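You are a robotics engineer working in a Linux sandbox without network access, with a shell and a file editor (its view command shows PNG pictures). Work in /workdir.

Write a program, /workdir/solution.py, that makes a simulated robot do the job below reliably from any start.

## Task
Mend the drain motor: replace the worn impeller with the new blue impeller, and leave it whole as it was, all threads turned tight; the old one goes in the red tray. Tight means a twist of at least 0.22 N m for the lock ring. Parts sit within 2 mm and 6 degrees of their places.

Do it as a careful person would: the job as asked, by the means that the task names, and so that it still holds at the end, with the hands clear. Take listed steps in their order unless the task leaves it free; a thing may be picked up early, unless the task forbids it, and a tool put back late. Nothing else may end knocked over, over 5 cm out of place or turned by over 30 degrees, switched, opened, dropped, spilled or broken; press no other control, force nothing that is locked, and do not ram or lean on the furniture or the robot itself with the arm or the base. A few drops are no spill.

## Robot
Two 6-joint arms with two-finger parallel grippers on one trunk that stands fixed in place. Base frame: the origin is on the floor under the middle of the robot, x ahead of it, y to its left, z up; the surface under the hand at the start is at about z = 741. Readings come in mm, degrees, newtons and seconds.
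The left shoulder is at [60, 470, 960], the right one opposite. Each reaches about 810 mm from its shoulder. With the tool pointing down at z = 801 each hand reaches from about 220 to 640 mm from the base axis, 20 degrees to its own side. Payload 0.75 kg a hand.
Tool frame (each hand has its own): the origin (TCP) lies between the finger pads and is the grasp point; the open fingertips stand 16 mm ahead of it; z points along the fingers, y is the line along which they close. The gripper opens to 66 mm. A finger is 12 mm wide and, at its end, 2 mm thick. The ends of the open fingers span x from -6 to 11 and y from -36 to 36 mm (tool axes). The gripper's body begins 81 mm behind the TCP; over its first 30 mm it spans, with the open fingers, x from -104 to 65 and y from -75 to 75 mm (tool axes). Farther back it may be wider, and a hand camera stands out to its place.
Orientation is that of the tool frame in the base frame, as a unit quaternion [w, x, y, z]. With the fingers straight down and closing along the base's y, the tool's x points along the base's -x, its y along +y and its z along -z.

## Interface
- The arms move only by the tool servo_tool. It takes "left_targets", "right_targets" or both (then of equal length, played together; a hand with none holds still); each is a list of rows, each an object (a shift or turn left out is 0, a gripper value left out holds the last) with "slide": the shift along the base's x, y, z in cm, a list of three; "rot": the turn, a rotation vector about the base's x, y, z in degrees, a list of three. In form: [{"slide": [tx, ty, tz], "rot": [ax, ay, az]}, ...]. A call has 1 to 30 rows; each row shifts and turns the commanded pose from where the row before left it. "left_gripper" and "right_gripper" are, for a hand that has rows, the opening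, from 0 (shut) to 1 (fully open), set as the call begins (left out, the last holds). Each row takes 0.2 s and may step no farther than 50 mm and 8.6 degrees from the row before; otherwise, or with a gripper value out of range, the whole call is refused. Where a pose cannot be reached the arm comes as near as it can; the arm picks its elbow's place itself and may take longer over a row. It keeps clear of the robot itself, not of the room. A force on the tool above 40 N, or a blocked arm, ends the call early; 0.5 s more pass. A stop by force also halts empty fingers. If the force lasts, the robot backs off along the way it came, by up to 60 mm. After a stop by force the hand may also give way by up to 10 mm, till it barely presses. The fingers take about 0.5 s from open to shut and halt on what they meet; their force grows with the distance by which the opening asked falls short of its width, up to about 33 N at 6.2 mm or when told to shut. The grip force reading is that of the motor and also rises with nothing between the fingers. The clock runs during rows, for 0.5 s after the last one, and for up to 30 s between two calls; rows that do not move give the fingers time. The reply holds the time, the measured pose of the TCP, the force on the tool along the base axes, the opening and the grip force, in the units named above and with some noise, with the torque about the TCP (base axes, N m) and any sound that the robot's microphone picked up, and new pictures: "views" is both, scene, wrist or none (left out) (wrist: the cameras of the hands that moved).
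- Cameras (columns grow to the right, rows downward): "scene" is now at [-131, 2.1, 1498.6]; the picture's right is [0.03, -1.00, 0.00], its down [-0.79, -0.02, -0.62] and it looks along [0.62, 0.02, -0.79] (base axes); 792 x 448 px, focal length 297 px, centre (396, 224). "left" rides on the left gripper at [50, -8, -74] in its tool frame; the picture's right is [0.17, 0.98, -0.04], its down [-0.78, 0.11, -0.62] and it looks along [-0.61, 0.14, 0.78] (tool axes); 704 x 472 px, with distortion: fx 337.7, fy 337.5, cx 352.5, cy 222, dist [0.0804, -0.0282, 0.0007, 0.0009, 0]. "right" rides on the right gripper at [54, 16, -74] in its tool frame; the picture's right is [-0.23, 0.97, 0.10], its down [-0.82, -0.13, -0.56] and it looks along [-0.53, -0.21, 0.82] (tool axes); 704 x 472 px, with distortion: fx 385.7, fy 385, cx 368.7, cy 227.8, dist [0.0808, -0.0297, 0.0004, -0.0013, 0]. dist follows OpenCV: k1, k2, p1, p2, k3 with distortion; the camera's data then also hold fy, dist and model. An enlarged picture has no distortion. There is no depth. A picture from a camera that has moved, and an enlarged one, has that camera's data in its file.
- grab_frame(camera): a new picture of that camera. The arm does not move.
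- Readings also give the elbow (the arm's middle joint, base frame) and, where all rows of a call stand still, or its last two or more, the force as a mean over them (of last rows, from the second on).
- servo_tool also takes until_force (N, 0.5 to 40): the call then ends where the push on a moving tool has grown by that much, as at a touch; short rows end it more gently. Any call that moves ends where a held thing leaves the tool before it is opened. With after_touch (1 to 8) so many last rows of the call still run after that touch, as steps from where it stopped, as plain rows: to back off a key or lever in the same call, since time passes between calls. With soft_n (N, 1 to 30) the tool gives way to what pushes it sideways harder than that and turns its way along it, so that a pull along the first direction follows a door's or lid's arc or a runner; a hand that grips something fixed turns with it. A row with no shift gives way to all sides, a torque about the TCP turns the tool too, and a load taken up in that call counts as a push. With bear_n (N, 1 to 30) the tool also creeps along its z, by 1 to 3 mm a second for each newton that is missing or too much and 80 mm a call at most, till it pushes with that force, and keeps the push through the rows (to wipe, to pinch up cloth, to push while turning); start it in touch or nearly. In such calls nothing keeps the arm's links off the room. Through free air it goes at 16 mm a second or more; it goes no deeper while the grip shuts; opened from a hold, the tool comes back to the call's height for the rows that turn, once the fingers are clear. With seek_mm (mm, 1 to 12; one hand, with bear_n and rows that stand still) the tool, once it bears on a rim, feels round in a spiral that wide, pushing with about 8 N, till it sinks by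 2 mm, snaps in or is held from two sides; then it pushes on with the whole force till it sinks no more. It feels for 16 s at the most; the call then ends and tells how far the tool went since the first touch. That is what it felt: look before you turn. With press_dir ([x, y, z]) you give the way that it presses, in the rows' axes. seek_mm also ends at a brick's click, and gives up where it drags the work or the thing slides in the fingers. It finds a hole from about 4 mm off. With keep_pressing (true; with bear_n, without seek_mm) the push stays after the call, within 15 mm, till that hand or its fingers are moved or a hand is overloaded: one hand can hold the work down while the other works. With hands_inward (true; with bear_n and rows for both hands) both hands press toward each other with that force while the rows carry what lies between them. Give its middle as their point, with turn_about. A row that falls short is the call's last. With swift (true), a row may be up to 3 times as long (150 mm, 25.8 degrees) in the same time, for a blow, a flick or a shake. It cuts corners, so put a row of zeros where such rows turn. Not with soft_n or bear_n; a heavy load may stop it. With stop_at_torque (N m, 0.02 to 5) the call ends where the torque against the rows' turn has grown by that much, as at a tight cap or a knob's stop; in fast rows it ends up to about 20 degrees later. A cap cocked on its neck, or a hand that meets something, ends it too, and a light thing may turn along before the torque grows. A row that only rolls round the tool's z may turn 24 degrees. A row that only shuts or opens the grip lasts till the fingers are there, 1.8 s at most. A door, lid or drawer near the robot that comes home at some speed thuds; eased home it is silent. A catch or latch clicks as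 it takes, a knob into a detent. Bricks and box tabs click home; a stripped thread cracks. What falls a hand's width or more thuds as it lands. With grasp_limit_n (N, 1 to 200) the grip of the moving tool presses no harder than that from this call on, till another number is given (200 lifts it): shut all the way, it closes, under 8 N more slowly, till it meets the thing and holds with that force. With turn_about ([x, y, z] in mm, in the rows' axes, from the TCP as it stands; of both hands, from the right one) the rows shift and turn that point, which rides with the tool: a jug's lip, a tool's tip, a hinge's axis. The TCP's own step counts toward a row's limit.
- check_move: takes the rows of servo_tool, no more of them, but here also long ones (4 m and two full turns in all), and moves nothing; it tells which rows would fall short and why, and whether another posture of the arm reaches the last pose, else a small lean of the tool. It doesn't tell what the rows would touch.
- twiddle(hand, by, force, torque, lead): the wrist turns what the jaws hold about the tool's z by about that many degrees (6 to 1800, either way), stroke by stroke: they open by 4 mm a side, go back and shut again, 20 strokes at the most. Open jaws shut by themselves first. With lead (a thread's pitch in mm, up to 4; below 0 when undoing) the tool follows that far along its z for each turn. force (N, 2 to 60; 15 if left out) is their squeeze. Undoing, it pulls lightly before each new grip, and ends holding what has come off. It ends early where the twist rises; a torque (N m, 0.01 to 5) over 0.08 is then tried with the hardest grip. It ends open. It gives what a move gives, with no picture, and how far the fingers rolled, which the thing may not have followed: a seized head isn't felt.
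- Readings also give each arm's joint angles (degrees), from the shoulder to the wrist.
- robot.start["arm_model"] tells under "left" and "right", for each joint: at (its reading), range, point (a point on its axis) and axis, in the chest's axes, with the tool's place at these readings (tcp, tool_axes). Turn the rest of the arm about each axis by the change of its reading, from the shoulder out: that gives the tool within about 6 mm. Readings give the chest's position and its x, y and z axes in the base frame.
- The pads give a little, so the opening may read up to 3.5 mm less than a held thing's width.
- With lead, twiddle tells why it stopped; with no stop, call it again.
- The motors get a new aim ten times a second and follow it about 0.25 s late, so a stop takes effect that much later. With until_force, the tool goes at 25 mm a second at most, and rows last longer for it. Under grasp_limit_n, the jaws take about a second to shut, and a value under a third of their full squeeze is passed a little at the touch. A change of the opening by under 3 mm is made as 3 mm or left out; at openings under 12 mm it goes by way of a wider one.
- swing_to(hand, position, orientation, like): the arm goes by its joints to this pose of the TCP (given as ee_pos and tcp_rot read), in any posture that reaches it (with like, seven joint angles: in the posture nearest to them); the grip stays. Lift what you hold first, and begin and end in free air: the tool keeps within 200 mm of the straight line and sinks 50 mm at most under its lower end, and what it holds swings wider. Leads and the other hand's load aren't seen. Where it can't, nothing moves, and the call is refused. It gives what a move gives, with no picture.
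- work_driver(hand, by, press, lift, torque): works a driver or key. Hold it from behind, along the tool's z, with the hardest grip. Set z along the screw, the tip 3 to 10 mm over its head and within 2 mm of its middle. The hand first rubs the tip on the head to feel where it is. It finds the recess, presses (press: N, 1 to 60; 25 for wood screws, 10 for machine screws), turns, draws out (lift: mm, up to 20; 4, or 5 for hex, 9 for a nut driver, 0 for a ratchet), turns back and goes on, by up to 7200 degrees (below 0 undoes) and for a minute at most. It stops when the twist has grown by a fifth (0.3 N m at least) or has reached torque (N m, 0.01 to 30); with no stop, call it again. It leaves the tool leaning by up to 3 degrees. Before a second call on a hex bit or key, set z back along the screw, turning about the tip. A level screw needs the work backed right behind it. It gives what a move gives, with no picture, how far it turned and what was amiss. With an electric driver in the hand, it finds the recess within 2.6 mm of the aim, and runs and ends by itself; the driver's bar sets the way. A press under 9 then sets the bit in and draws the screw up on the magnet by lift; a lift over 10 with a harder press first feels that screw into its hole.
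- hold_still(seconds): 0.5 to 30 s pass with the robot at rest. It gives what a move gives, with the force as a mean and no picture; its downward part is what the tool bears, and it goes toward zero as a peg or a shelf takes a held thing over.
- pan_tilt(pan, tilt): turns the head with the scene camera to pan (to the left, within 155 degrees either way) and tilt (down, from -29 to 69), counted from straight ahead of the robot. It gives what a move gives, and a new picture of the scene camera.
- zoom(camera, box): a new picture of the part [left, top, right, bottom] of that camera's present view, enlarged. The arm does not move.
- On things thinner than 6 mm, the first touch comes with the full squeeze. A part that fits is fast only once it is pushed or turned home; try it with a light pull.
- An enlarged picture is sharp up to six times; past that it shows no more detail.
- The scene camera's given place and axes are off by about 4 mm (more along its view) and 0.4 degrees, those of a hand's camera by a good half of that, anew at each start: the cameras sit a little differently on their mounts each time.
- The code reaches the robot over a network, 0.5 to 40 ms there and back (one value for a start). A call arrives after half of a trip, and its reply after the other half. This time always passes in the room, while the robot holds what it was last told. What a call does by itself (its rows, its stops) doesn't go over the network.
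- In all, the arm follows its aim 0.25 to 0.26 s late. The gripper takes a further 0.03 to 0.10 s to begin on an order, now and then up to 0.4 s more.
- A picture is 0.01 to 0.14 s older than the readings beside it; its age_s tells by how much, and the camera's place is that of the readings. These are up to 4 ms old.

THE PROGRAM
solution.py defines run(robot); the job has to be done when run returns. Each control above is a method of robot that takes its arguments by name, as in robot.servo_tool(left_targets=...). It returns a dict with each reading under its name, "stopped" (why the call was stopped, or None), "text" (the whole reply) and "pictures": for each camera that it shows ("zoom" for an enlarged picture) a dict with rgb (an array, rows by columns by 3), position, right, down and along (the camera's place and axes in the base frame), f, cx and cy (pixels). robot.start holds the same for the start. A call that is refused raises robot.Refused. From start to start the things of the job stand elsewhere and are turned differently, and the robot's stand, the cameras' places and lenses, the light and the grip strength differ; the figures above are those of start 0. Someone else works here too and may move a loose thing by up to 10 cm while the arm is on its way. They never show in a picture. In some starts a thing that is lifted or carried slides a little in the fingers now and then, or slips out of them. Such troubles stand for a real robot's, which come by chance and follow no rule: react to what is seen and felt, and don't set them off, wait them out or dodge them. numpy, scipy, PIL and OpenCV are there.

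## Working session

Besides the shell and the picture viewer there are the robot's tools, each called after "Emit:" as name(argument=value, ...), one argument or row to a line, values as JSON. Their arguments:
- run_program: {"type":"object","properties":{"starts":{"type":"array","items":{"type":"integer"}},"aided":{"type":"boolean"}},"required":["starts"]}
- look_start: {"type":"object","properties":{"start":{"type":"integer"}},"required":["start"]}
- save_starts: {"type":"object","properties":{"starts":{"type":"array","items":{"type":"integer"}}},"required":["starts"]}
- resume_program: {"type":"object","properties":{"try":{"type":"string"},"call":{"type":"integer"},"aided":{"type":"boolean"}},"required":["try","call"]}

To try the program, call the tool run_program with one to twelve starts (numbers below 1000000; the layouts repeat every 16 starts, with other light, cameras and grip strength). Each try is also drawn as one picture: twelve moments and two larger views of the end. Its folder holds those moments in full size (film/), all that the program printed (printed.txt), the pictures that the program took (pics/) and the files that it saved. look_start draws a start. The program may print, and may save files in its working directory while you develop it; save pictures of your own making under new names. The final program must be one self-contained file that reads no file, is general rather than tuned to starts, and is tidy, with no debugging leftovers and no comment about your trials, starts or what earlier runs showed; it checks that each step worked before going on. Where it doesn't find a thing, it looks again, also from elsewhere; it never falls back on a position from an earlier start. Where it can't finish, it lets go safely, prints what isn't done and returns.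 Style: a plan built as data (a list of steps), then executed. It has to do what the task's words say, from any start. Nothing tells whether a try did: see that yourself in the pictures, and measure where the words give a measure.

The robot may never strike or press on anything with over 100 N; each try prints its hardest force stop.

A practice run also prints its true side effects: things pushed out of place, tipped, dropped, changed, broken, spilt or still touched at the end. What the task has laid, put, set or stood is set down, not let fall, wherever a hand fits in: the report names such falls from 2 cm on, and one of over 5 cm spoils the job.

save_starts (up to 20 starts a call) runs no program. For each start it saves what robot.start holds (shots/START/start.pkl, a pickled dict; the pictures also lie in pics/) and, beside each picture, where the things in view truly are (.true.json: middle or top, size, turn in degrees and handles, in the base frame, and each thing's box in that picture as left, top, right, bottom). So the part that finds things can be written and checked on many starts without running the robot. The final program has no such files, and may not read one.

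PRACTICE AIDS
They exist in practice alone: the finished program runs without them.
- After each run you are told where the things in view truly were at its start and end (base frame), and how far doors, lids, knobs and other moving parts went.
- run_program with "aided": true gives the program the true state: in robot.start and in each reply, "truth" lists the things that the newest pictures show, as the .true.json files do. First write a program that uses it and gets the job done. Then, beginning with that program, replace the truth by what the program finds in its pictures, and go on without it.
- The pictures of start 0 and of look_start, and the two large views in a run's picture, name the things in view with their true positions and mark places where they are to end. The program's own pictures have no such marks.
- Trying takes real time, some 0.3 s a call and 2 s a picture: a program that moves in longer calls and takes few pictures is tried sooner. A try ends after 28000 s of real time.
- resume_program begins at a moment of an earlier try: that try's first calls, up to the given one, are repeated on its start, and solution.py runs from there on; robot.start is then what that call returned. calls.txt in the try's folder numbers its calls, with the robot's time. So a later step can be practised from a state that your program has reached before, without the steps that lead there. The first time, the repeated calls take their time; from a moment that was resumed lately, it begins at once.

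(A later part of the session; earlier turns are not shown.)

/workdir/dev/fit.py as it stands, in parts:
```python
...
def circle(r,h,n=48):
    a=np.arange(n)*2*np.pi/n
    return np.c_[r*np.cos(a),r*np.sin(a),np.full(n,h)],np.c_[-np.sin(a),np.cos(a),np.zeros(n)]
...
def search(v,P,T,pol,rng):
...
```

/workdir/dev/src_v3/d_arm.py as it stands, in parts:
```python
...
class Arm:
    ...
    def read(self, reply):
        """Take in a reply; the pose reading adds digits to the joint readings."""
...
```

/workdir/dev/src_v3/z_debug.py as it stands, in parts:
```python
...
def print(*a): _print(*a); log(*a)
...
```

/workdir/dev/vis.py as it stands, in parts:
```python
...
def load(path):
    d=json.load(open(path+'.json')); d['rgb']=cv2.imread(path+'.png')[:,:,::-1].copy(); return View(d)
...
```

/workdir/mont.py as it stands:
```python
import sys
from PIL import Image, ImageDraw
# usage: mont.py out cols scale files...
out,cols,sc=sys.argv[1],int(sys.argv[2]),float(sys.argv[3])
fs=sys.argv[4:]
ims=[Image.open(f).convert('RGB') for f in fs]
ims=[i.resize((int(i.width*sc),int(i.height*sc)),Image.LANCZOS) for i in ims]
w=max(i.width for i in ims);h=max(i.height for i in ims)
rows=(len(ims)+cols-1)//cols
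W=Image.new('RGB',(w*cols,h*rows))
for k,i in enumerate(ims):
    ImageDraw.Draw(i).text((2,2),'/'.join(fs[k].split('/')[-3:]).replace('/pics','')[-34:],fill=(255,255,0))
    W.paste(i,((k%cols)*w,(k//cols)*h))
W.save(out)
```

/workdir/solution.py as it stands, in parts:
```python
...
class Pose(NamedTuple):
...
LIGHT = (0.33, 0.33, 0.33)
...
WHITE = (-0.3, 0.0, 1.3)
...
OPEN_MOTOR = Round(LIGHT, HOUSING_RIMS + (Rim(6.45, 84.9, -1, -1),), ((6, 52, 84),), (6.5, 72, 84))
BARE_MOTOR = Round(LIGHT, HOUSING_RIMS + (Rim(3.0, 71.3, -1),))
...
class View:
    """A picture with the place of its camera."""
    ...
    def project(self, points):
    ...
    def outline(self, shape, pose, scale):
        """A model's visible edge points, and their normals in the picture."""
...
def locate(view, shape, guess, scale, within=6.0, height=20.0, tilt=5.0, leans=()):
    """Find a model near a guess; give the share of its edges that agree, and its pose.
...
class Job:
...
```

```bash
cd /workdir; R=runs/068_start528006; awk '{d=$2-p; p=$2; if ($1>380) printf "%s:%.1f%s ", $1, d, ($4=="servo_tool"?"":" "$4)}' $R/calls.txt; echo; ls $R/pics | grep png | tail -12 | tr '\n' ' '; python3 mont.py pics/m.png 3 0.75 $(ls $R/pics/*_left.png | tail -6); grep -E "RING h|TWIST" runs/066_start6/log.txt | tail -13 | tr '\n' ';'
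```

```text
381:1.5 382:1.6 383:0.0 grab_frame 384:1.4 385:1.0 386:0.9 387:0.9 388:1.0 389:1.1 390:1.2 391:1.1 392:1.2 393:1.1 394:1.2 395:1.1 396:1.5 397:2.0 398:1.1 399:0.1 grab_frame 400:6.2 401:0.0 grab_frame 402:1.8 403:1.8 404:1.5 405:1.8 406:1.7 407:2.0 408:1.9 409:1.8 410:1.7 411:1.7 412:2.0 413:1.7 414:2.0 415:1.9 416:2.0 417:1.9 418:2.0 419:1.9 420:1.8 421:1.7 422:2.0 423:1.9 424:2.0 425:1.9 426:1.9 427:2.0 428:1.9 429:2.0 430:1.9 431:2.0 432:1.9 433:2.0 434:1.9 435:1.9 436:2.0 437:1.9 438:2.0 439:1.9 440:1.8 441:1.9 442:2.0 443:1.9 444:2.0 445:1.9 446:2.0 447:1.9 448:2.0 449:1.9 450:2.0 451:1.9 452:2.0 453:1.9 454:2.0 455:1.1 456:1.6 457:1.9 458:5.4 459:5.3 460:0.1 grab_frame 461:2.4 462:0.9 463:1.0 464:1.7 465:1.0 466:0.9 467:1.5 468:1.8 469:1.9 470:2.0 471:1.9 472:1.8 473:1.7 474:2.0 475:1.9 476:2.0 477:1.9 478:2.0 479:1.9 480:1.8 481:1.9 482:2.0 483:1.9 484:2.0 485:1.7 486:2.0 487:1.9 488:2.0 489:1.9 490:2.0 491:1.9 492:1.9 493:2.0 494:2.0 495:1.9 496:2.0 497:1.9 498:2.0 499:1.7 500:1.9 501:2.0 502:1.9 503:2.0 504:1.9 505:2.0 506:1.9 507:2.0 508:1.9 509:2.0 510:1.9 511:2.0 512:1.9 513:2.0 514:1.9 515:2.0 516:1.9 517:1.2 518:1.5 519:2.0 520:5.3 521:5.4 522:0.0 grab_frame 523:1.6 524:1.7 525:1.6 526:1.7 527:2.0 528:1.9 529:2.0 530:1.9 531:2.0 532:1.9 533:2.0 534:1.9 535:2.0 536:1.7 537:1.8 538:1.7 539:1.8 540:1.7 541:1.8 542:1.9 543:1.8 544:1.9 545:1.8 546:1.9 547:1.9 548:2.0 549:1.9 550:1.8 551:1.9 552:1.8 553:1.9 554:2.0 555:1.9 556:2.0 557:1.9 558:2.0 559:1.9 560:2.0 561:1.9 562:2.0 563:1.9 564:2.0 565:1.9 566:2.0 567:1.9 568:2.0 569:1.9 570:2.0 571:1.1 572:1.6 573:1.9 574:1.2 575:5.1 576:0.1 grab_frame 577:1.8 578:0.8 swing_to 579:2.9 
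384_left.png 402_left.png 407_left.png 409_left.png 417_left.png 422_left.png 427_left.png 444_left.png 446_left.png 508_left.png 573_left.png 629_left.png 62   RING height 65.8;75   RING height 67.1;89   RING height 69.0;392   RING height 68.4;394   RING height 68.6;448   TWIST 290 -0.05 0.12;454   RING height 66.8;506   TWIST 290 -0.04 0.11;512   RING height 65.4;570   TWIST 290 -0.04 0.11499999999999999;576   RING height 63.8;629   TWIST 266 0.43 0.12;634   RING height 62.2;
```

View /workdir/pics/m.png

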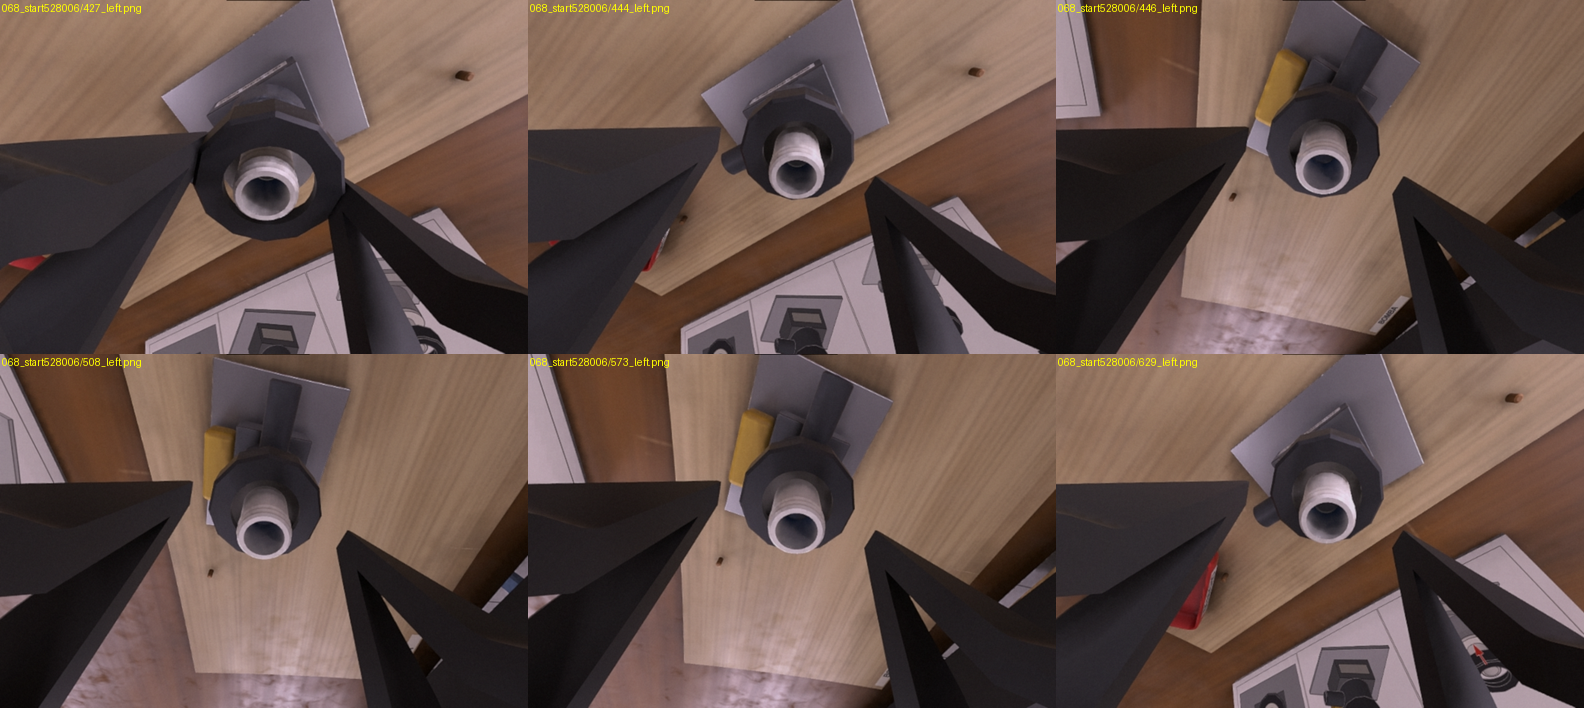

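```bash
cd /workdir && cp dev/final_v3.py solution.py; cat >> solution.py <<'EOF'


def run(robot):
    np.set_printoptions(precision=1, suppress=True)
    print(robot.start["text"][:330])
    job = Job(robot)
    arm = job.arm = job.arms[0]
    def show(tag, r):
        p = robot.grab_frame(camera="left")
        print(tag, r["left_ee_pos"], r["left_joint angles"][6], r["left_gripper_width"], r["left_force"], r["left_wrist_torque"], [(*t["centre"], t["yaw"], t["tilt"]) for t in p["truth"] if t["name"] in ("drain motor", "lock ring", "pump cover")])
    show("start", robot.start)
    for k in range(9):
        show(k, robot.servo_tool(left_targets=[{"rot": [0, 0, -2]}, {}]))
EOF
```

```text
(no output)
```

Emit:
resume_program(
  try="068_start528006",
  call=570,
  aided=true,
)

```text
start 528006: the program ran to its end; ended at 959 s after 19 calls; force stops 0; side effects: dp motor is still touched; dp ring is still touched; picture: runs/069_start528006/film.png
truly, at the start (base frame, mm): drain motor middle [419.0, 71.0, 788.0], turned -95.0 degrees; blue impeller middle [504.0, -54.0, 770.0], turned 156.0 degrees; pump cover middle [419.0, 71.0, 835.0], turned -95.0 degrees; lock ring middle [419.0, 71.0, 821.0], turned -95.0 degrees; worn impeller middle [419.0, 71.0, 820.0], turned -95.0 degrees; scrap top [411.0, -136.0, 757.0], turned 121.0 degrees; red tray middle [411.0, -136.0, 764.0], turned 121.0 degrees; drain motor parts board middle [359.0, 65.0, 753.0], turned -84.0 degrees; drain motor leaflet middle [685.0, -42.0, 875.0], turned -83.0 degrees
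truly, at the end (base frame, mm): drain motor middle [411.0, 67.0, 788.0], turned -93.0 degrees; pump cover middle [411.0, 68.0, 835.0], turned -98.0 degrees; lock ring middle [411.0, 67.0, 822.0], turned -25.0 degrees; worn impeller middle [411.0, -135.0, 774.0], turned -112.0 degrees; scrap top [411.0, -136.0, 757.0], turned 121.0 degrees; drain motor parts board middle [359.0, 65.0, 753.0], turned -84.0 degrees; red tray middle [411.0, -136.0, 764.0], turned 121.0 degrees; drain motor leaflet middle [685.0, -42.0, 875.0], turned -83.0 degrees
time_s: 950.0
left_ee_pos: [412.8, 69.8, 821.7]
left_tcp_rot: [-0.026, 1.0, 0.005, 0.003]
left_force: [3.1, -5.2, 13.8]
left_wrist_torque: [-0.04, 0.0, 0.64]
left_gripper_width: 53.9
left_gripper_force: 25.9
left_joint angles: [49.4, 46.5, 0.0, 63.5, -2.3, 72.1, -129.3]
left_elbow: [228.0, 274.0, 1123.1]
right_ee_pos: [327.1, -4
start [412.8, 69.8, 821.7] -129.3 53.9 [3.1, -5.2, 13.8] [-0.04, 0.0, 0.64] [(411.0, 67.0, 788.0, -93.0, 0), (411.0, 68.0, 835.0, -97.0, 0), (411.0, 67.0, 823.0, -8.0, 0)]
0 [413.3, 70.0, 821.7] -131.2 53.9 [-0.4, -1.7, 13.3] [-0.24, -0.22, 0.74] [(411.0, 67.0, 788.0, -93.0, 0), (411.0, 68.0, 835.0, -97.0, 0), (411.0, 67.0, 823.0, -9.0, 0)]
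1 [414.0, 69.9, 821.6] -132.7 53.9 [0.8, -2.2, 11.7] [-0.55, -0.04, 0.87] [(411.0, 67.0, 788.0, -93.0, 0), (411.0, 68.0, 835.0, -97.0, 0), (411.0, 67.0, 823.0, -10.0, 0)]
2 [414.4, 70.1, 821.6] -134.8 53.9 [3.0, -4.8, 12.9] [-0.63, 0.0, 0.74] [(411.0, 67.0, 788.0, -93.0, 0), (411.0, 68.0, 835.0, -98.0, 0), (411.0, 67.0, 823.0, -13.0, 0)]
3 [414.9, 70.1, 821.7] -136.7 53.9 [0.6, -1.6, 11.0] [-0.42, -0.16, 0.9] [(411.0, 67.0, 788.0, -93.0, 0), (411.0, 68.0, 835.0, -98.0, 0), (411.0, 67.0, 823.0, -14.0, 0)]
4 [415.7, 70.0, 821.6] -138.6 53.9 [3.4, -4.4, 9.1] [-0.25, -0.06, 0.81] [(411.0, 67.0, 788.0, -93.0, 0), (411.0, 68.0, 835.0, -98.0, 0), (411.0, 67.0, 823.0, -16.0, 0)]
5 [416.6, 69.8, 821.8] -140.7 53.9 [6.6, -5.8, 11.0] [-0.27, -0.08, 0.9] [(411.0, 67.0, 788.0, -93.0, 0), (411.0, 68.0, 835.0, -98.0, 0), (411.0, 67.0, 823.0, -18.0, 0)]
6 [416.8, 69.7, 821.9] -143.3 53.9 [6.8, -6.7, 11.4] [-0.69, 0.22, 0.37] [(411.0, 67.0, 788.0, -93.0, 0), (411.0, 68.0, 835.0, -98.0, 0), (411.0, 67.0, 823.0, -21.0, 0)]
7 [416.8, 69.5, 821.9] -145.3 53.9 [2.7, -3.8, 11.6] [-0.73, 0.22, 0.36] [(411.0, 67.0, 788.0, -93.0, 0), (411.0, 68.0, 835.0, -98.0, 0), (411.0, 67.0, 823.0, -23.0, 0)]
8 [416.7, 69.4, 821.9] -147.4 53.9 [6.5, -6.6, 11.1] [-0.69, 0.26, 0.35] [(411.0, 67.0, 788.0, -93.0, 0), (411.0, 68.0, 835.0, -98.0, 0), (411.0, 67.0, 822.0, -25.0, 0)]
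```

```bash
cd /workdir && cat > dev/sink.py <<'EOF'
#!/usr/bin/env python3
import glob,re,sys,numpy as np
for f in sorted(sum((glob.glob(f'runs/{p}*/log.txt') for p in sys.argv[1:]),[])):
    t=open(f).read()
    if 'STEP turn the lock' not in t: continue
    out=[];z=[];tw=[]
    for l in t[t.index('STEP turn the lock'):].split('\n'):
        m=re.search(r"move turn_ring . \[(.*?)\] at \[(.*?)\]",l)
        if m: z.append(float(m[2].split()[2])-float(m[1].split()[2]))
        m=re.search(r" TW (\S+) \S+ (\S+)",l)
        if m: tw.append(m[2])
        m=re.search(r"TWIST (\d+) (\S+)",l)
        if m and z: out.append(f"{m[1]}:{z[min(2,len(z)-1)]:.1f}/{min(z):.1f}"); z=[]
    print(f.split('/')[1],*out,'|',*tw[-5:],'| h',re.findall(r"RING height (\S+)",t)[0],re.findall(r"RING height (\S+)",t)[-1])
EOF
chmod +x dev/sink.py; dev/sink.py 040 041 042 043 066 067
```

```text
040_start32 288:-0.7/-0.9 288:0.0/-0.9 288:-0.5/-1.8 146:-0.4/-1.0 | 0.17 0.25 0.38 0.43 0.58 | h 62.2 62.3
040_start33 288:-0.1/-0.6 288:0.0/-0.7 288:-0.1/-1.6 288:-0.1/-1.9 110:-0.2/-1.0 | 0.04 0.1 0.17 0.14 0.45 | h 62.5 62.5
040_start34 290:-0.2/-0.6 288:-0.4/-1.7 288:-0.3/-2.1 150:-0.2/-0.8 | 0.16 0.23 0.33 0.44 0.53 | h 62.3 62.0
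040_start35 288:-0.7/-1.1 288:-0.2/-1.2 288:-0.5/-2.1 242:-0.2/-1.2 | 0.21 0.27 0.33 0.41 0.57 | h 62.2 62.1
040_start36 288:-0.3/-1.0 288:-0.5/-2.8 288:-0.4/-1.9 76:-0.4/-0.9 | 0.0 0.07 0.16 0.28 0.43 | h 63.1 62.9
040_start37 288:-0.3/-0.9 288:-0.4/-1.1 288:-0.4/-2.1 288:-0.5/-3.8 122:-0.2/-2.6 | 0.08 0.04 0.13 0.42 0.57 | h 62.6 62.9
040_start38 288:0.0/-0.3 288:0.0/-0.4 290:0.0/-1.2 268:-0.1/-1.4 | 0.08 0.15 0.31 0.37 0.49 | h 62.5 62.2
040_start39 290:-0.2/-0.9 290:-0.1/-0.5 292:-0.1/-2.1 238:-0.4/-3.1 | 0.12 0.15 0.23 0.32 0.48 | h 62.7 62.2
040_start40 290:-0.3/-1.2 288:-0.3/-1.4 288:-0.4/-5.9 284:-0.4/-1.9 | 0.18 0.2 0.28 0.34 0.5 | h 62.5 62.7
040_start41 288:0.1/-0.6 290:-0.3/-3.7 292:-0.1/-0.7 110:0.0/-0.6 | 0.14 0.09 0.2 0.34 0.52 | h 62.4 62.2
040_start43 288:-0.1/-0.8 288:0.0/-0.7 290:-0.1/-0.7 290:-0.3/-1.3 148:-0.1/-0.7 | 0.16 0.13 0.31 0.42 0.57 | h 62.7 62.3
041_start42 288:-0.1/-0.9 288:-0.4/-0.8 288:-0.4/-3.3 288:-0.8/-13.0 | 0.09 0.07 0.11 0.08 0.47 | h 61.7 62.0
041_start44 288:0.0/-0.9 288:-0.2/-4.8 288:0.0/-0.9 250:-0.1/-6.7 | 0.09 0.12 0.27 0.37 0.5 | h 61.8 61.9
042_start45 290:0.1/-1.9 288:0.1/-0.6 290:0.0/-1.5 288:0.0/-1.7 46:-0.1/-0.3 | 0.13 0.1 0.3 0.42 0.51 | h 62.9 63.6
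042_start46 288:-0.2/-0.6 288:-0.2/-0.9 288:-0.3/-1.5 62:-0.1/-0.5 | 0.17 0.2 0.31 0.39 0.49 | h 62.3 62.4
042_start47 288:0.0/-0.8 288:-0.1/-0.5 288:-0.3/-1.7 290:-0.3/-6.0 118:-0.2/-1.6 | 0.23 0.25 0.27 0.39 0.51 | h 62.3 62.4
042_start48 292:-0.1/-0.3 290:-0.2/-3.4 290:-0.5/-1.4 126:-0.3/-0.7 | 0.14 0.19 0.26 0.42 0.53 | h 62.3 62.2
042_start49 288:-0.6/-1.2 288:-0.2/-1.1 288:0.0/-0.6 288:-0.1/-3.0 126:-0.1/-0.7 | 0.08 0.19 0.24 0.32 0.48 | h 62.6 62.6
042_start50 292:-0.1/-0.6 288:-0.2/-1.0 288:-0.3/-2.4 134:-0.5/-2.1 | 0.12 0.13 0.18 0.39 0.56 | h 62.0 62.3
042_start51 288:-0.9/-1.8 288:-0.3/-1.8 288:-0.4/-8.4 242:-0.5/-2.4 | 0.17 0.21 0.3 0.41 0.56 | h 62.1 62.3
042_start52 290:-0.2/-0.7 288:-0.2/-2.2 288:-0.3/-1.3 76:-0.4/-1.2 | 0.13 0.18 0.31 0.38 0.46 | h 63.0 62.9
042_start53 288:-0.1/-0.5 292:-0.3/-1.0 288:-0.3/-1.9 290:-0.7/-2.7 104:-0.4/-1.5 | 0.09 0.04 0.09 0.42 0.56 | h 62.6 63.0
042_start54 288:0.0/-0.1 288:-0.1/-0.2 288:-0.2/-0.6 286:0.2/-0.6 | 0.14 0.14 0.3 0.45 0.51 | h 62.2 62.2
042_start55 288:0.0/-0.5 288:-0.1/-0.5 288:-0.1/-3.0 246:-0.1/-2.4 | 0.13 0.16 0.18 0.41 0.59 | h 62.3 62.1
042_start58 292:-0.1/-0.9 288:-0.1/-1.8 288:-0.3/-2.8 288:-0.4/-1.7 44:-1.0/-2.0 | 0.17 0.26 0.33 0.43 0.59 | h 61.9 62.0
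043_start56 288:-0.1/-1.3 288:-0.4/-1.0 288:-0.5/-2.0 286:-0.3/-3.3 | -0.1 -0.15 -0.1 -0.19 -0.17 | h 62.7 62.9
066_start160010 292:-0.2/-1.5 290:-0.1/-1.2 290:-0.5/-2.6 290:-0.3/-2.9 22:-0.5/-0.5 | 0.08 0.14 0.15 0.43 0.58 | h 62.0 62.0
066_start34 292:-0.2/-0.6 290:-0.1/-0.7 290:-0.2/-1.4 128:-0.1/-1.0 | 0.1 0.2 0.26 0.38 0.55 | h 62.4 62.3
066_start6 290:0.0/-0.3 290:-0.1/-0.2 290:0.0/-0.8 266:0.2/-1.4 | 0.17 0.16 0.34 0.44 0.55 | h 62.4 62.2
067_start160010 290:-0.2/-2.0 290:-0.4/-1.6 290:-0.4/-5.1 290:-0.2/-3.8 20:-0.7/-0.8 | 0.11 0.19 0.21 0.37 0.47 | h 62.2 61.9
067_start37 290:-0.1/-0.6 290:-0.3/-0.9 290:-0.6/-1.9 290:-0.4/-0.8 112:-0.1/-1.6 | 0.05 0.05 0.07 0.4 0.53 | h 62.7 62.9
067_start42 290:-0.2/-1.5 290:-0.2/-0.9 290:-0.3/-4.2 290:-0.4/-2.7 24:-0.4/-0.6 | 0.11 0.13 0.28 0.43 0.55 | h 61.8 61.9
067_start49 290:0.0/-0.4 290:-0.2/-1.0 290:0.0/-0.6 290:-0.1/-1.5 118:-0.1/-0.6 | 0.07 0.06 0.15 0.44 0.56 | h 62.7 62.9
```

```bash
cd /workdir && R=runs/068_start976011; ls $R/pics | grep png | tr '\n' ' ' | sed 's/.png//g'
```

```text
000_left 000_right 000_scene 006_scene 007_zoom 011_left 014_left 016_left 020_left 022_left 027_left 032_scene 033_zoom 034_scene 035_zoom 040_left 057_left 071_left 087_left 104_left 126_left 148_left 163_left 183_left 198_left 204_left 219_scene 220_zoom 221_scene 222_zoom 226_right 228_right 235_right 260_left 262_left 268_left 273_left 313_left 318_left 320_left 325_left 331_left 337_scene 338_zoom 355_left 360_left 362_left 367_left 372_left 378_scene 379_zoom 396_left 400_left 403_left 409_left 414_left 420_scene 421_zoom 439_left 443_left 446_left 453_left 458_left 464_scene 465_zoom 483_left 487_left 489_left 497_left 502_left 516_left 522_left 524_left 531_left 536_left 541_left 560_left 562_left 625_left 689_left 749_left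 814_left 853_left 
```

```bash
cd /workdir && grep -E " TW |TRUE drain" runs/041_start42/log.txt | head -12 | tr '\n' ';'; echo; P=runs/068_start976011/pics; python3 mont.py pics/m.png 3 0.75 $P/313_left.png $P/331_left.png $P/372_left.png $P/414_left.png $P/458_left.png $P/502_left.png; tail -14 runs/068_start912004/calls.txt | tr '\n' ';'; sed -n '/^class Round/,$p' src/b_shapes.py
```

```text
1      TRUE drain motor [446.0, 67.0, 785.0] -96.0 0 [117.0, 88.0, 70.0];8      TRUE drain motor leaflet [752.0, -134.0, 871.0] -104.0 0 [420.0, 193.0, 265.0];47      TRUE drain motor [447.0, 67.0, 785.0] -96.0 0;67   TW 14 -142.5 -0.11 18.4;69   TW 288 131.6 -0.14 9.5;84      TRUE drain motor [446.0, 67.0, 785.0] -96.0 0;84   TW 288 149.3 -0.12 11.2;97   TW 288 136.2 -0.14 12.4;114   TW 288 153.9 -0.11 14.1;115      TRUE drain motor [447.0, 67.0, 785.0] -96.0 0;116      TRUE drain motor [446.0, 67.0, 785.0] -96.0 0;127   TW 288 141.9 -0.15 10.1;
530 867.1 s servo_tool;531 868.8 s servo_tool;532 870.6 s servo_tool;533 872.3 s servo_tool;534 874.0 s servo_tool;535 875.8 s servo_tool;536 876.9 s servo_tool;537 878.4 s servo_tool;538 880.4 s servo_tool;539 883.3 s servo_tool;540 883.3 s grab_frame;541 885.1 s servo_tool;542 885.9 s swing_to;543 888.2 s servo_tool;class Round:
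    """A turned part that stands on the origin with its axis along z."""
    tone: tuple
    rims: tuple
    solids: tuple = ()  # cylinders (radius, bottom, top) that hide edges
    stem: tuple = ()    # a cylinder of high tone whose outline shows

    @property
    def flats(self):
        return max(rim.flats for rim in self.rims)

    @property
    def middle(self):
        return np.mean([rim.height for rim in self.rims])

    def edges(self, eye):
        pieces = [rim.edge(eye) for rim in self.rims]
        points, across, along, shown = joined(pieces + (flanks(*self.stem, eye) if self.stem else []))
        return points, across, along, shown & ~crosses(points, eye, self.solids, 0)


@dataclass(frozen=True)
class Silhouette:
    """The outline of a stack of cylinders (radius, bottom, top), seen from any side."""
    tone: tuple
    solids: tuple
    vanes: tuple = ()   # cylinders that hide edges but have no outline of their own
    flats = 0
    middle = 17.0

    def edges(self, eye):
        pieces = []
        for radius, bottom, top in self.solids:
            pieces += flanks(radius, bottom + 1, top - 1, eye)
            for height in bottom, top:
                points, _, along, shown = Rim(radius, height, -1).edge(eye)
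                pieces.append((points, unit(UP * (bottom + top) / 2 - points), along, shown))
        points, across, along, _ = joined(pieces)
        return points, across, along, ~crosses(points, eye, np.add(self.solids + self.vanes, [-0.2, 0.2, -0.2]), -1)


@dataclass(frozen=True)
class Fingers:
    """The two fingers in the tool frame, as the hand's camera sees them."""
    opening: float
    tone = LIGHT
    flats = middle = 0
    LINES = (((-13.17, 3.51, -20), (-1.31, 0.23, 13), (-1, 0, 0), 14),
             ((0.5, -0.12, 16.47), (7, -0.12, 16.44), (0, 0, 1), 10),
             ((10.48, 3.33, 13), (15.49, 14.4, -12), (1, 0, 0), 14))
    CORNERS = ((-1.5, 0, 16.5), (9.5, 0, 16.5), (10, 2.5, 16), (-27, 7.5, -60),
               (-27, 36, -60), (22, 29, -45), (22, 5, -45))

    def edges(self, eye):
        return joined(line(*np.add([start, end], [0, self.opening / 2, 0]) * [1, side, 1], across, count)
                      for side in (1, -1) for start, end, across, count in self.LINES)

    def bodies(self):
        corners = np.add(self.CORNERS, [0, self.opening / 2, 0])
        return corners, corners * [1, -1, 1]


def ring_rims(base, bore=-1):
    return (Rim(17.75, base + 17.2, bore, 1), Rim(27.7, base + 17.2, 1, 1, 12),
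            Rim(29.2, base + 15.6, 1, -1, 12), Rim(29.2, base + 0.6, 1, 1, 12))


def spout_rims(base):
    return Rim(8.77, base + 42, 1), Rim(12.05, base + 40.63, -1, -1)


HOUSING_RIMS = Rim(20.57, 68.75, 1, 1), Rim(24.45, 69.3, 1, -1)
IMPELLER_RIMS = (Rim(18.5, 0.3, -1, 1), Rim(18.5, 2.0, -1, -1)) + 2 * (Rim(6.45, 32.9, -1, -1),)

WHOLE_MOTOR = Round(LIGHT, ring_rims(62) + spout_rims(64), ((12, 79, 103), (27.5, 62, 77)))
COVERED_MOTOR = Round(WHITE, spout_rims(64))
OPEN_MOTOR = Round(LIGHT, HOUSING_RIMS + (Rim(6.45, 84.9, -1, -1),), ((6, 52, 84),), (6.5, 72, 84))
BARE_MOTOR = Round(LIGHT, HOUSING_RIMS + (Rim(3.0, 71.3, -1),))
COVER = Round(WHITE, spout_rims(0) + (Rim(24.3, 6.25, -1, 1), Rim(24.3, 10.3, -1, -1)), ((12, 11, 39),))
NEW_IMPELLER = Round(BLUE, IMPELLER_RIMS, ((6, 2, 32),), (6.5, 20, 32))
FALLEN_COVER = Silhouette(WHITE, ((20.1, 0, 6.25), (24.2, 6.25, 10.8), (11.8, 10.8, 41.9)))
FALLEN_NEW_IMPELLER = Silhouette(BLUE, ((18.5, 0, 2), (6.45, 2, 32.9)), ((16.5, 3, 12),))

# The worn impeller has two looks: lighter than the motor and the table, and browner than the board.
WORN_IMPELLER = [replace(NEW_IMPELLER, tone=tone) for tone in (WOOD, BROWN)]
FALLEN_WORN_IMPELLER = [replace(FALLEN_NEW_IMPELLER, tone=tone) for tone in (LIGHT, BROWN)]

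# The ring has two looks: its bore may be lit or lie in shadow.
FITTED_RING = [Round(WOOD, ring_rims(0, bore), ((12, 17, 44), (27.5, 0, 15))) for bore in (-1, 1)]
LOOSE_RING = [Round(WOOD, ring_rims(0) + (Rim(17.75, 12.3, -1, -1),)),
              Round(LIGHT, ring_rims(0, 1) + (Rim(17.75, 17.2, 1, -1),))]
```

View /workdir/pics/m.png

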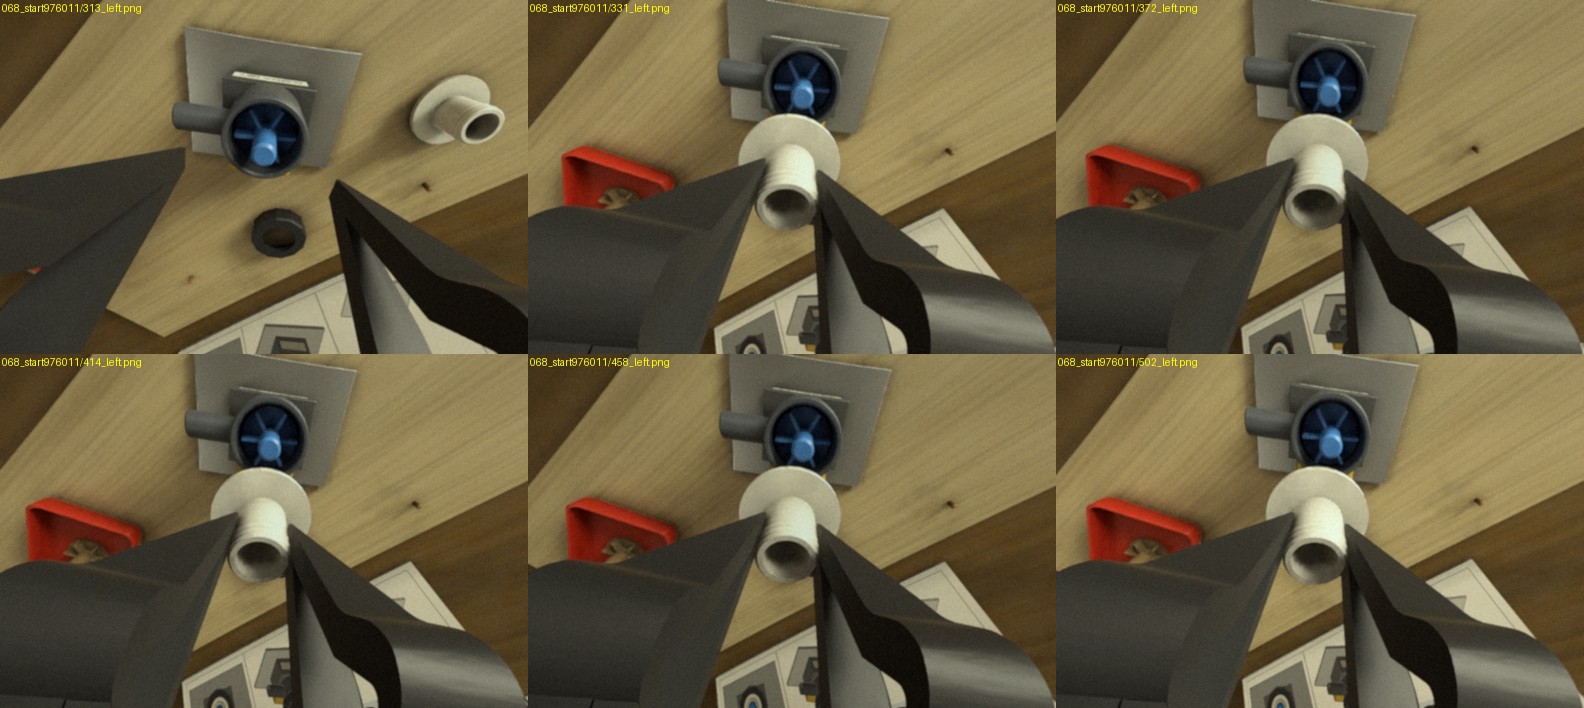

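```bash
cd /workdir; sed -n '1,/^def locate/p' src/c_vision.py; sed -n '1,/^class Round/p' src/b_shapes.py | head -70; cat runs/068_start976011/pics/331_left.json; echo; cat dev/q.py dev/refit.py
```

```text
# ------------------------------------------------------------------ vision

def is_red(red, green, blue):
    return (red * blue > 1.6 * green ** 2) & (red > 1.6 * blue)


def is_blue(red, green, blue):
    return (blue > 1.35 * red) & (green > red)


class View:
    """A picture with the place of its camera."""

    def __init__(self, picture):
        axes = frame([picture["right"], picture["down"], picture["along"]])
        self.camera = Pose(np.array(picture["position"], float), axes)
        self.focal = np.array([picture["f"], picture.get("fy", picture["f"])])
        self.centre = np.array([picture["cx"], picture["cy"]], float)
        self.distortion = np.array(picture.get("dist", np.zeros(5)), float)
        self.rgb = cv2.GaussianBlur(np.asarray(picture["rgb"], np.float32), (0, 0), 0.8)
        self.clear = np.pad(np.ones(np.subtract(self.rgb.shape[:2], 6), np.uint8), 3)

    def project(self, points):
        local = (np.asarray(points, float) - self.camera.at) @ self.camera.axes
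        depth = np.maximum(local[..., 2], 1.0)
        x, y = local[..., 0] / depth, local[..., 1] / depth
        k1, k2, p1, p2, k3 = self.distortion
        r = np.minimum(x * x + y * y, 2.0)
        gain = 1 + r * (k1 + r * (k2 + r * k3))
        bent = [x * gain + 2 * p1 * x * y + p2 * (r + 2 * x * x),
                y * gain + 2 * p2 * x * y + p1 * (r + 2 * y * y)]
        return np.stack(bent, -1) * self.focal + self.centre

    def pixel_size(self, point):
        return length(point - self.camera.at) / self.focal[0]

    def block(self, points):
        """Leave out of all measurements what lies behind a convex body."""
        hull = cv2.convexHull(self.project(points).clip(-4000, 4000).astype(np.int32))
        cv2.fillConvexPoly(self.clear, hull, 0)
        cv2.polylines(self.clear, [hull], True, 0, 6)

    def share(self, is_coloured, points):
        """The share of the visible points at which the picture has a colour."""
        pixels = self.project(points)
        clear = sample(self.clear, pixels, 0) > 0
        return np.sum(clear & is_coloured(*(sample(self.rgb[..., k], pixels) for k in range(3)))) / max(clear.sum(), 1)

    def outline(self, shape, pose, scale):
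        """A model's visible edge points, and their normals in the picture."""
        points, across, along, shown = shape.edges(pose.inverse().place(self.camera.at) / scale)
        points = pose.place(points[shown] * scale)
        pixels = self.project(points)
        across, along = (self.project(points + 0.1 * way[shown] @ pose.axes.T) - pixels for way in (across, along))
        normals = unit(along[:, ::-1] * [-1, 1])
        return points, normals * np.sign((normals * across).sum(1))[:, None]


def sample(image, pixels, order=1):
    return ndimage.map_coordinates(image, [pixels[..., 1], pixels[..., 0]], order=order, mode="nearest")


def sweep(view, tone, shape, pose, scale, within):
    """Shift a model through a grid of places; give the best contrast and its pose."""
    points, normals = view.outline(shape, pose, scale)
    sight = points.mean(0) - view.camera.at
    step = max(2.0, within / 20 / view.pixel_size(points.mean(0)))
    side = np.arange(-within, within + 0.1, step * view.pixel_size(points.mean(0)))
    deep = np.linspace(-1, 1, 7 if within > 6 else 3) * min(within, 18) * 0.8
    grid = np.stack(np.meshgrid(side, side, deep), -1).reshape(-1, 3) @ align(UP, unit(-sight)).T
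    points, normals = points[::2], normals[::2] * (step + 0.5)
    pixels = view.project(points + grid[:, None])
    contrast = sample(tone, pixels + normals, 0) - sample(tone, pixels - normals, 0)
    score = (np.tanh(contrast / 20) * sample(view.clear, pixels, 0)).mean(1)
    return score.max(), pose.shifted(grid[score.argmax()])


def nearest_edges(view, tone, points, normals, span):
    """The rising edge near each point along its normal, its strength, and whether it is in view."""
    pixels = view.project(points)
    steps = np.arange(-span - 1, span + 1.01, 0.5)
    profile = sample(tone, pixels[:, None] + steps[:, None] * normals[:, None])
    rise, steps = profile[:, 2:] - profile[:, :-2], steps[1:-1]
    best = (rise * np.exp(-0.8 * (steps / span) ** 2)).argmax(1).clip(1, len(steps) - 2)
    before, peak, after = (rise[np.arange(len(best)), best + k] for k in (-1, 0, 1))
    offset = steps[best] + np.clip((before - after) / np.minimum(before - 2 * peak + after, -1e-6), -1, 1) / 4
    clear = sample(view.clear, pixels, 0) > 0
    strength = np.clip((peak - 1.5) / 7, 0, 1) * (clear & (peak >= before) & (peak >= after))
    return pixels + offset[:, None] * normals, strength, clear


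def refine(view, tone, shape, pose, scale, prior, spread, spans):
    """Fit a model's edges to the picture's; give the share that agree and the pose."""
    pivot = Pose(UP * shape.middle * scale)
    for span in spans:
        points, normals = view.outline(shape, pose, scale)
        edges, strength, clear = nearest_edges(view, tone, points, normals, span)
        centre = (pose @ pivot).at

        def misfit(change):
            moved = centre + change[:3] + (points - centre) @ turn(change[3:]).T
            return ((view.project(moved) - edges) * normals).sum(1)

        start = misfit(np.zeros(6))
        slope = np.array([(misfit(nudge * 1e-3) - start) * 1e3 for nudge in np.diag(spread)]).T
        drift = np.r_[centre - (prior @ pivot).at, turn_of(align(prior.axis, pose.axis))] / spread
        change = np.zeros(6)
        for width in np.array([2, 1, 0.7, 0.5, 0.4, 0.4]) * span:
            weight = 4 * strength / (1 + ((start + slope @ change) / width) ** 2) ** 2
            change = np.linalg.solve(slope.T * weight @ slope + np.eye(6), -slope.T @ (weight * start) - drift)
        pose = Pose(centre + (change * spread)[:3], turn((change * spread)[3:]) @ pose.axes) @ pivot.inverse()
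    return (np.sqrt(strength) * np.exp(-0.7 * (start + slope @ change) ** 2)).sum() / max(clear.sum(), 30), pose


def locate(view, shape, guess, scale, within=6.0, height=20.0, tilt=5.0, leans=()):
# ------------------------------------------------------------- edge models
# A model gives points on its edges, a direction at each that crosses the edge
# toward the higher tone, and which of the points the eye can see. A tone is a
# weighting of red, green and blue. Sizes are nominal: the scale is measured.

LIGHT = (0.33, 0.33, 0.33)
DARK = (-0.33, -0.33, -0.33)
WHITE = (-0.3, 0.0, 1.3)
BLUE = (-1.0, 0.0, 1.0)
BROWN = (1.5, -1.9, -0.1)
WOOD = (1.2, 0.4, -0.4)


class Rim(NamedTuple):
    radius: float
    height: float
    outward: int        # +1 where the tone is higher outside the rim, else -1
    side: int = 0       # +1: only the side near the eye shows, -1: only the far side
    flats: int = 0      # the number of sides, where it is a polygon

    def edge(self, eye):
        count = 48 if self.radius > 8 else 24
        place = facing = (np.arange(count) + 0.5) * 2 * np.pi / count
        radius = np.full(count, self.radius)
        if self.flats:
            pitch = 2 * np.pi / self.flats
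            facing = (place // pitch + 0.5) * pitch
            radius = self.radius * np.cos(pitch / 2) / np.cos(place - facing)
        points = np.c_[radius * np.cos(place), radius * np.sin(place), np.full(count, self.height)]
        out = np.c_[np.cos(facing), np.sin(facing), np.zeros(count)]
        shown = self.side * ((eye - points) * out).sum(1) >= 0
        return points, out * self.outward, np.cross(UP, out), shown


def line(start, end, across, count):
    points = np.linspace(start, end, count)
    along = unit(np.subtract(end, start))
    return points, np.tile(across, (count, 1)), np.tile(along, (count, 1)), np.ones(count, bool)


def flanks(radius, bottom, top, eye):
    """The two straight edges of an upright cylinder."""
    return [line(side * radius + UP * bottom, side * radius + UP * top, -side, int((top - bottom) / 1.5))
            for side in np.outer([1, -1], unit(np.cross(UP, eye)))]


def joined(pieces):
    return tuple(map(np.concatenate, zip(*pieces)))


def crosses(points, eye, solids, start):
    """Which lines of sight pass through a cylinder, from start (0 at the point, 1 at the eye) on."""
    sight = eye - points
    nearest = -(points[:, :2] * sight[:, :2]).sum(1) / (sight[:, :2] ** 2).sum(1)
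    crossed = np.zeros(len(points), bool)
    for radius, *ends in solids:
        enter, leave = np.sort([(end - points[:, 2]) / sight[:, 2] for end in ends], 0).clip(start)
        step = np.clip(nearest, enter, leave)[:, None]
        crossed |= (leave > start + 0.002) & (length((points + step * sight)[:, :2]) < radius)
    return crossed


@dataclass(frozen=True)
class Round:
{"position": [322.3, 216.4, 990.7], "right": [0.5184, 0.8541, 0.0429], "down": [0.7022, -0.4538, 0.5487], "along": [0.4881, -0.2543, -0.835], "f": 315.8, "cx": 360.7, "cy": 242.3, "fy": 316.6, "dist": [0.1, -0.0241, 0.0004, 0.0012, 0], "model": "radial", "age_s": 0.095}
import sys,re,glob,collections,numpy as np
ds=sorted(sum((glob.glob(f'/workdir/runs/{int(r):03d}_*') for r in sys.argv[1:]),[]))
names=['WHOLE_MOTOR','COVERED_MOTOR','OPEN_MOTOR','BARE_MOTOR','FITTED_RING','RING','COVER','NEW_IMPELLER','Fingers']
print(names)
for d in ds:
    q=collections.defaultdict(list)
    for m in re.finditer(r'fit \d+ (\w+) ([\d.]+)',open(d+'/log.txt').read()): q[m[1]].append(float(m[2]))
    print(d[14:].replace('_start','/'),' '.join(f'{100*min(q[n]):.0f}/{100*np.median(q[n]):.0f}' if q[n] else '-' for n in names))
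import sys,time; sys.path.insert(0,'/workdir/dev')
from show import *
for f in sys.argv[1:]:
    d=loadfit(f); t=time.time(); q,p=locate(d['view'],d['shape'],d['guess'],d['scale'],*d['a'],**d['k'])
    print(f.split('_start')[-1].replace('fits/','')[:16],'%.2f>%.2f'%(d['q'],q),p.place(UP*d['shape'].middle*d['scale']).round(1),turn_of(align(UP,p.axis))[:2].round(1),'%.1fs'%(time.time()-t))
```

```bash
cd /workdir && cp dev/final_v3.py solution.py && cat > /tmp/o.py <<'EOF'
import sys,json; sys.path.insert(0,'/workdir')
from solution import *
from PIL import Image
np.set_printoptions(precision=1,suppress=True)
P='/workdir/runs/068_start976011/pics/'
tiles=[]
for n,sh in ((313,OPEN_MOTOR),(331,OPEN_MOTOR),(372,OPEN_MOTOR),(414,OPEN_MOTOR),(458,OPEN_MOTOR),(502,OPEN_MOTOR),(273,BARE_MOTOR)):
    d=json.load(open(f'{P}{n}_left.json')); d['rgb']=np.array(Image.open(f'{P}{n}_left.png').convert('RGB'))
    v=View(d); g=Pose(np.array([351,207,764.5])); s=1.035
    q0,p=locate(v,sh,g,s,within=25,height=8,tilt=3)
    out=[]
    for tone in (LIGHT,WHITE,(0,0,1)):
        q,p2=locate(v,replace(sh,tone=tone),p,s,within=14,height=.5,tilt=.1); out.append(f'{q:.2f} {p2.at-p.at}')
    print(n,f'{q0:.2f}',p.at,*out)
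    px=v.project(v.outline(sh,p,s)[0]); c=px.mean(0).astype(int)
    im=cv2.resize(d['rgb'][c[1]-70:c[1]+70,c[0]-70:c[0]+70],None,fx=3,fy=3,interpolation=cv2.INTER_CUBIC)
    for x in px: cv2.circle(im,tuple(((x-c+70.5)*3).astype(int).tolist()),1,(255,0,0),-1)
    tiles.append(im)
tiles.append(tiles[0]*0)
Image.fromarray(np.vstack([np.hstack(tiles[:4]),np.hstack(tiles[4:])])).save('/workdir/pics/m.png')
EOF
python3 /tmp/o.py; python3 dev/q.py 40 41 42 66 67
```

```text
313 0.47 [357.6 205.8 760.2] 0.52 [-0.1  0.1  0.2] 0.42 [-0.   0.   0.1] 0.45 [-0.  0.  0.]
331 0.25 [347.2 207.1 764.7] 0.25 [0.1 0.1 0.2] 0.28 [0.1 0.1 0.3] 0.26 [ 4.2 -1.3 -0. ]
372 0.30 [362.1 198.5 760.7] 0.24 [-0.2 -0.1  0.2] 0.19 [-1.7  0.2  0.1] 0.22 [-0.1 -0.1  0.1]
414 0.32 [363.1 199.  760.7] 0.32 [ 0.1  0.  -0.1] 0.29 [ 0.1  0.1 -0.4] 0.29 [ 0.1  0.1 -0.2]
458 0.27 [350.3 199.8 758.2] 0.23 [ 0.1 -0.1 -0. ] 0.25 [-0.  -0.  -0.2] 0.24 [-0. -0.  0.]
502 0.32 [349.9 207.3 750.8] 0.41 [-0.   0.  -0.1] 0.33 [-0.   0.  -0.1] 0.32 [ 0.   0.  -0.3]
273 0.29 [350.4 201.6 756. ] 0.33 [ 0.  -0.  -0.2] 0.29 [0.1 0.1 0.1] 0.32 [ 0.   0.  -0.2]
['WHOLE_MOTOR', 'COVERED_MOTOR', 'OPEN_MOTOR', 'BARE_MOTOR', 'FITTED_RING', 'RING', 'COVER', 'NEW_IMPELLER', 'Fingers']
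040/32 70/72 73/86 48/54 53/53 44/52 55/59 56/71 57/59 60/78
040/33 62/72 67/82 60/64 63/63 42/50 54/57 50/66 58/64 77/83
040/34 50/58 49/57 22/41 19/46 25/34 40/50 46/52 46/55 59/65
040/35 54/59 54/62 41/45 49/52 30/40 44/50 45/56 54/60 52/70
040/36 71/76 67/80 63/63 59/59 50/59 46/50 50/70 54/61 75/81
040/37 61/65 53/71 42/50 50/50 38/50 28/46 55/59 52/67 54/60
040/38 65/69 11/74 36/46 33/51 40/53 41/50 58/70 40/61 61/71
040/39 59/70 64/77 55/60 55/55 48/54 3/58 50/66 47/58 73/82
040/40 56/60 59/72 42/51 54/54 45/57 46/53 49/64 44/59 77/80
040/41 67/70 63/80 50/52 62/62 38/44 48/55 50/68 34/66 73/81
040/42 70/76 12/70 29/32 59/62 54/58 50/50 62/62 54/68 73/86
040/43 50/66 52/70 42/51 49/49 30/40 33/56 45/58 24/60 64/76
041/42 69/75 63/82 15/59 17/38 25/48 - 60/68 59/68 74/82
041/44 63/75 64/80 53/58 60/60 31/55 - 20/69 54/67 68/73
042/45 48/69 53/76 54/61 52/63 30/38 - 46/62 52/67 70/84
042/46 67/72 80/84 62/66 64/64 29/45 - 69/78 56/62 74/86
042/47 70/72 71/79 50/59 56/56 32/45 - 60/69 53/72 68/75
042/48 66/76 71/82 57/61 58/61 33/52 - 63/72 49/67 67/78
042/49 59/73 26/79 51/59 28/64 27/48 - 54/68 59/67 76/81
042/50 60/66 63/73 45/57 56/56 31/40 - 45/64 50/60 66/74
042/51 55/75 66/84 50/63 49/49 31/48 - 15/75 51/61 57/77
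042/52 66/76 67/79 63/63 60/60 33/55 - 61/70 46/64 76/87
042/53 59/66 67/76 46/49 50/50 31/44 - 52/62 57/63 62/70
042/54 64/67 68/76 47/55 49/52 31/46 - 55/66 58/65 66/76
042/55 67/73 58/76 58/58 52/52 24/50 - 57/72 43/59 71/82
042/58 63/70 58/81 50/60 58/58 29/46 - 45/61 46/59 63/82
066/160010 62/71 70/82 43/61 55/58 27/52 - 64/68 57/64 57/87
066/34 47/53 51/58 42/43 51/51 28/39 - 46/52 41/55 54/66
066/6 63/69 72/80 43/45 51/51 35/44 - 61/70 6/66 69/74
067/160010 61/74 70/79 60/62 57/57 27/52 - 53/67 55/64 62/86
067/37 61/68 52/72 53/55 55/56 25/44 - 49/62 47/64 57/62
067/42 72/75 72/82 59/63 50/50 31/50 - 58/68 60/68 74/85
067/49 56/74 18/79 40/60 44/54 33/48 - 54/68 54/71 77/82
```

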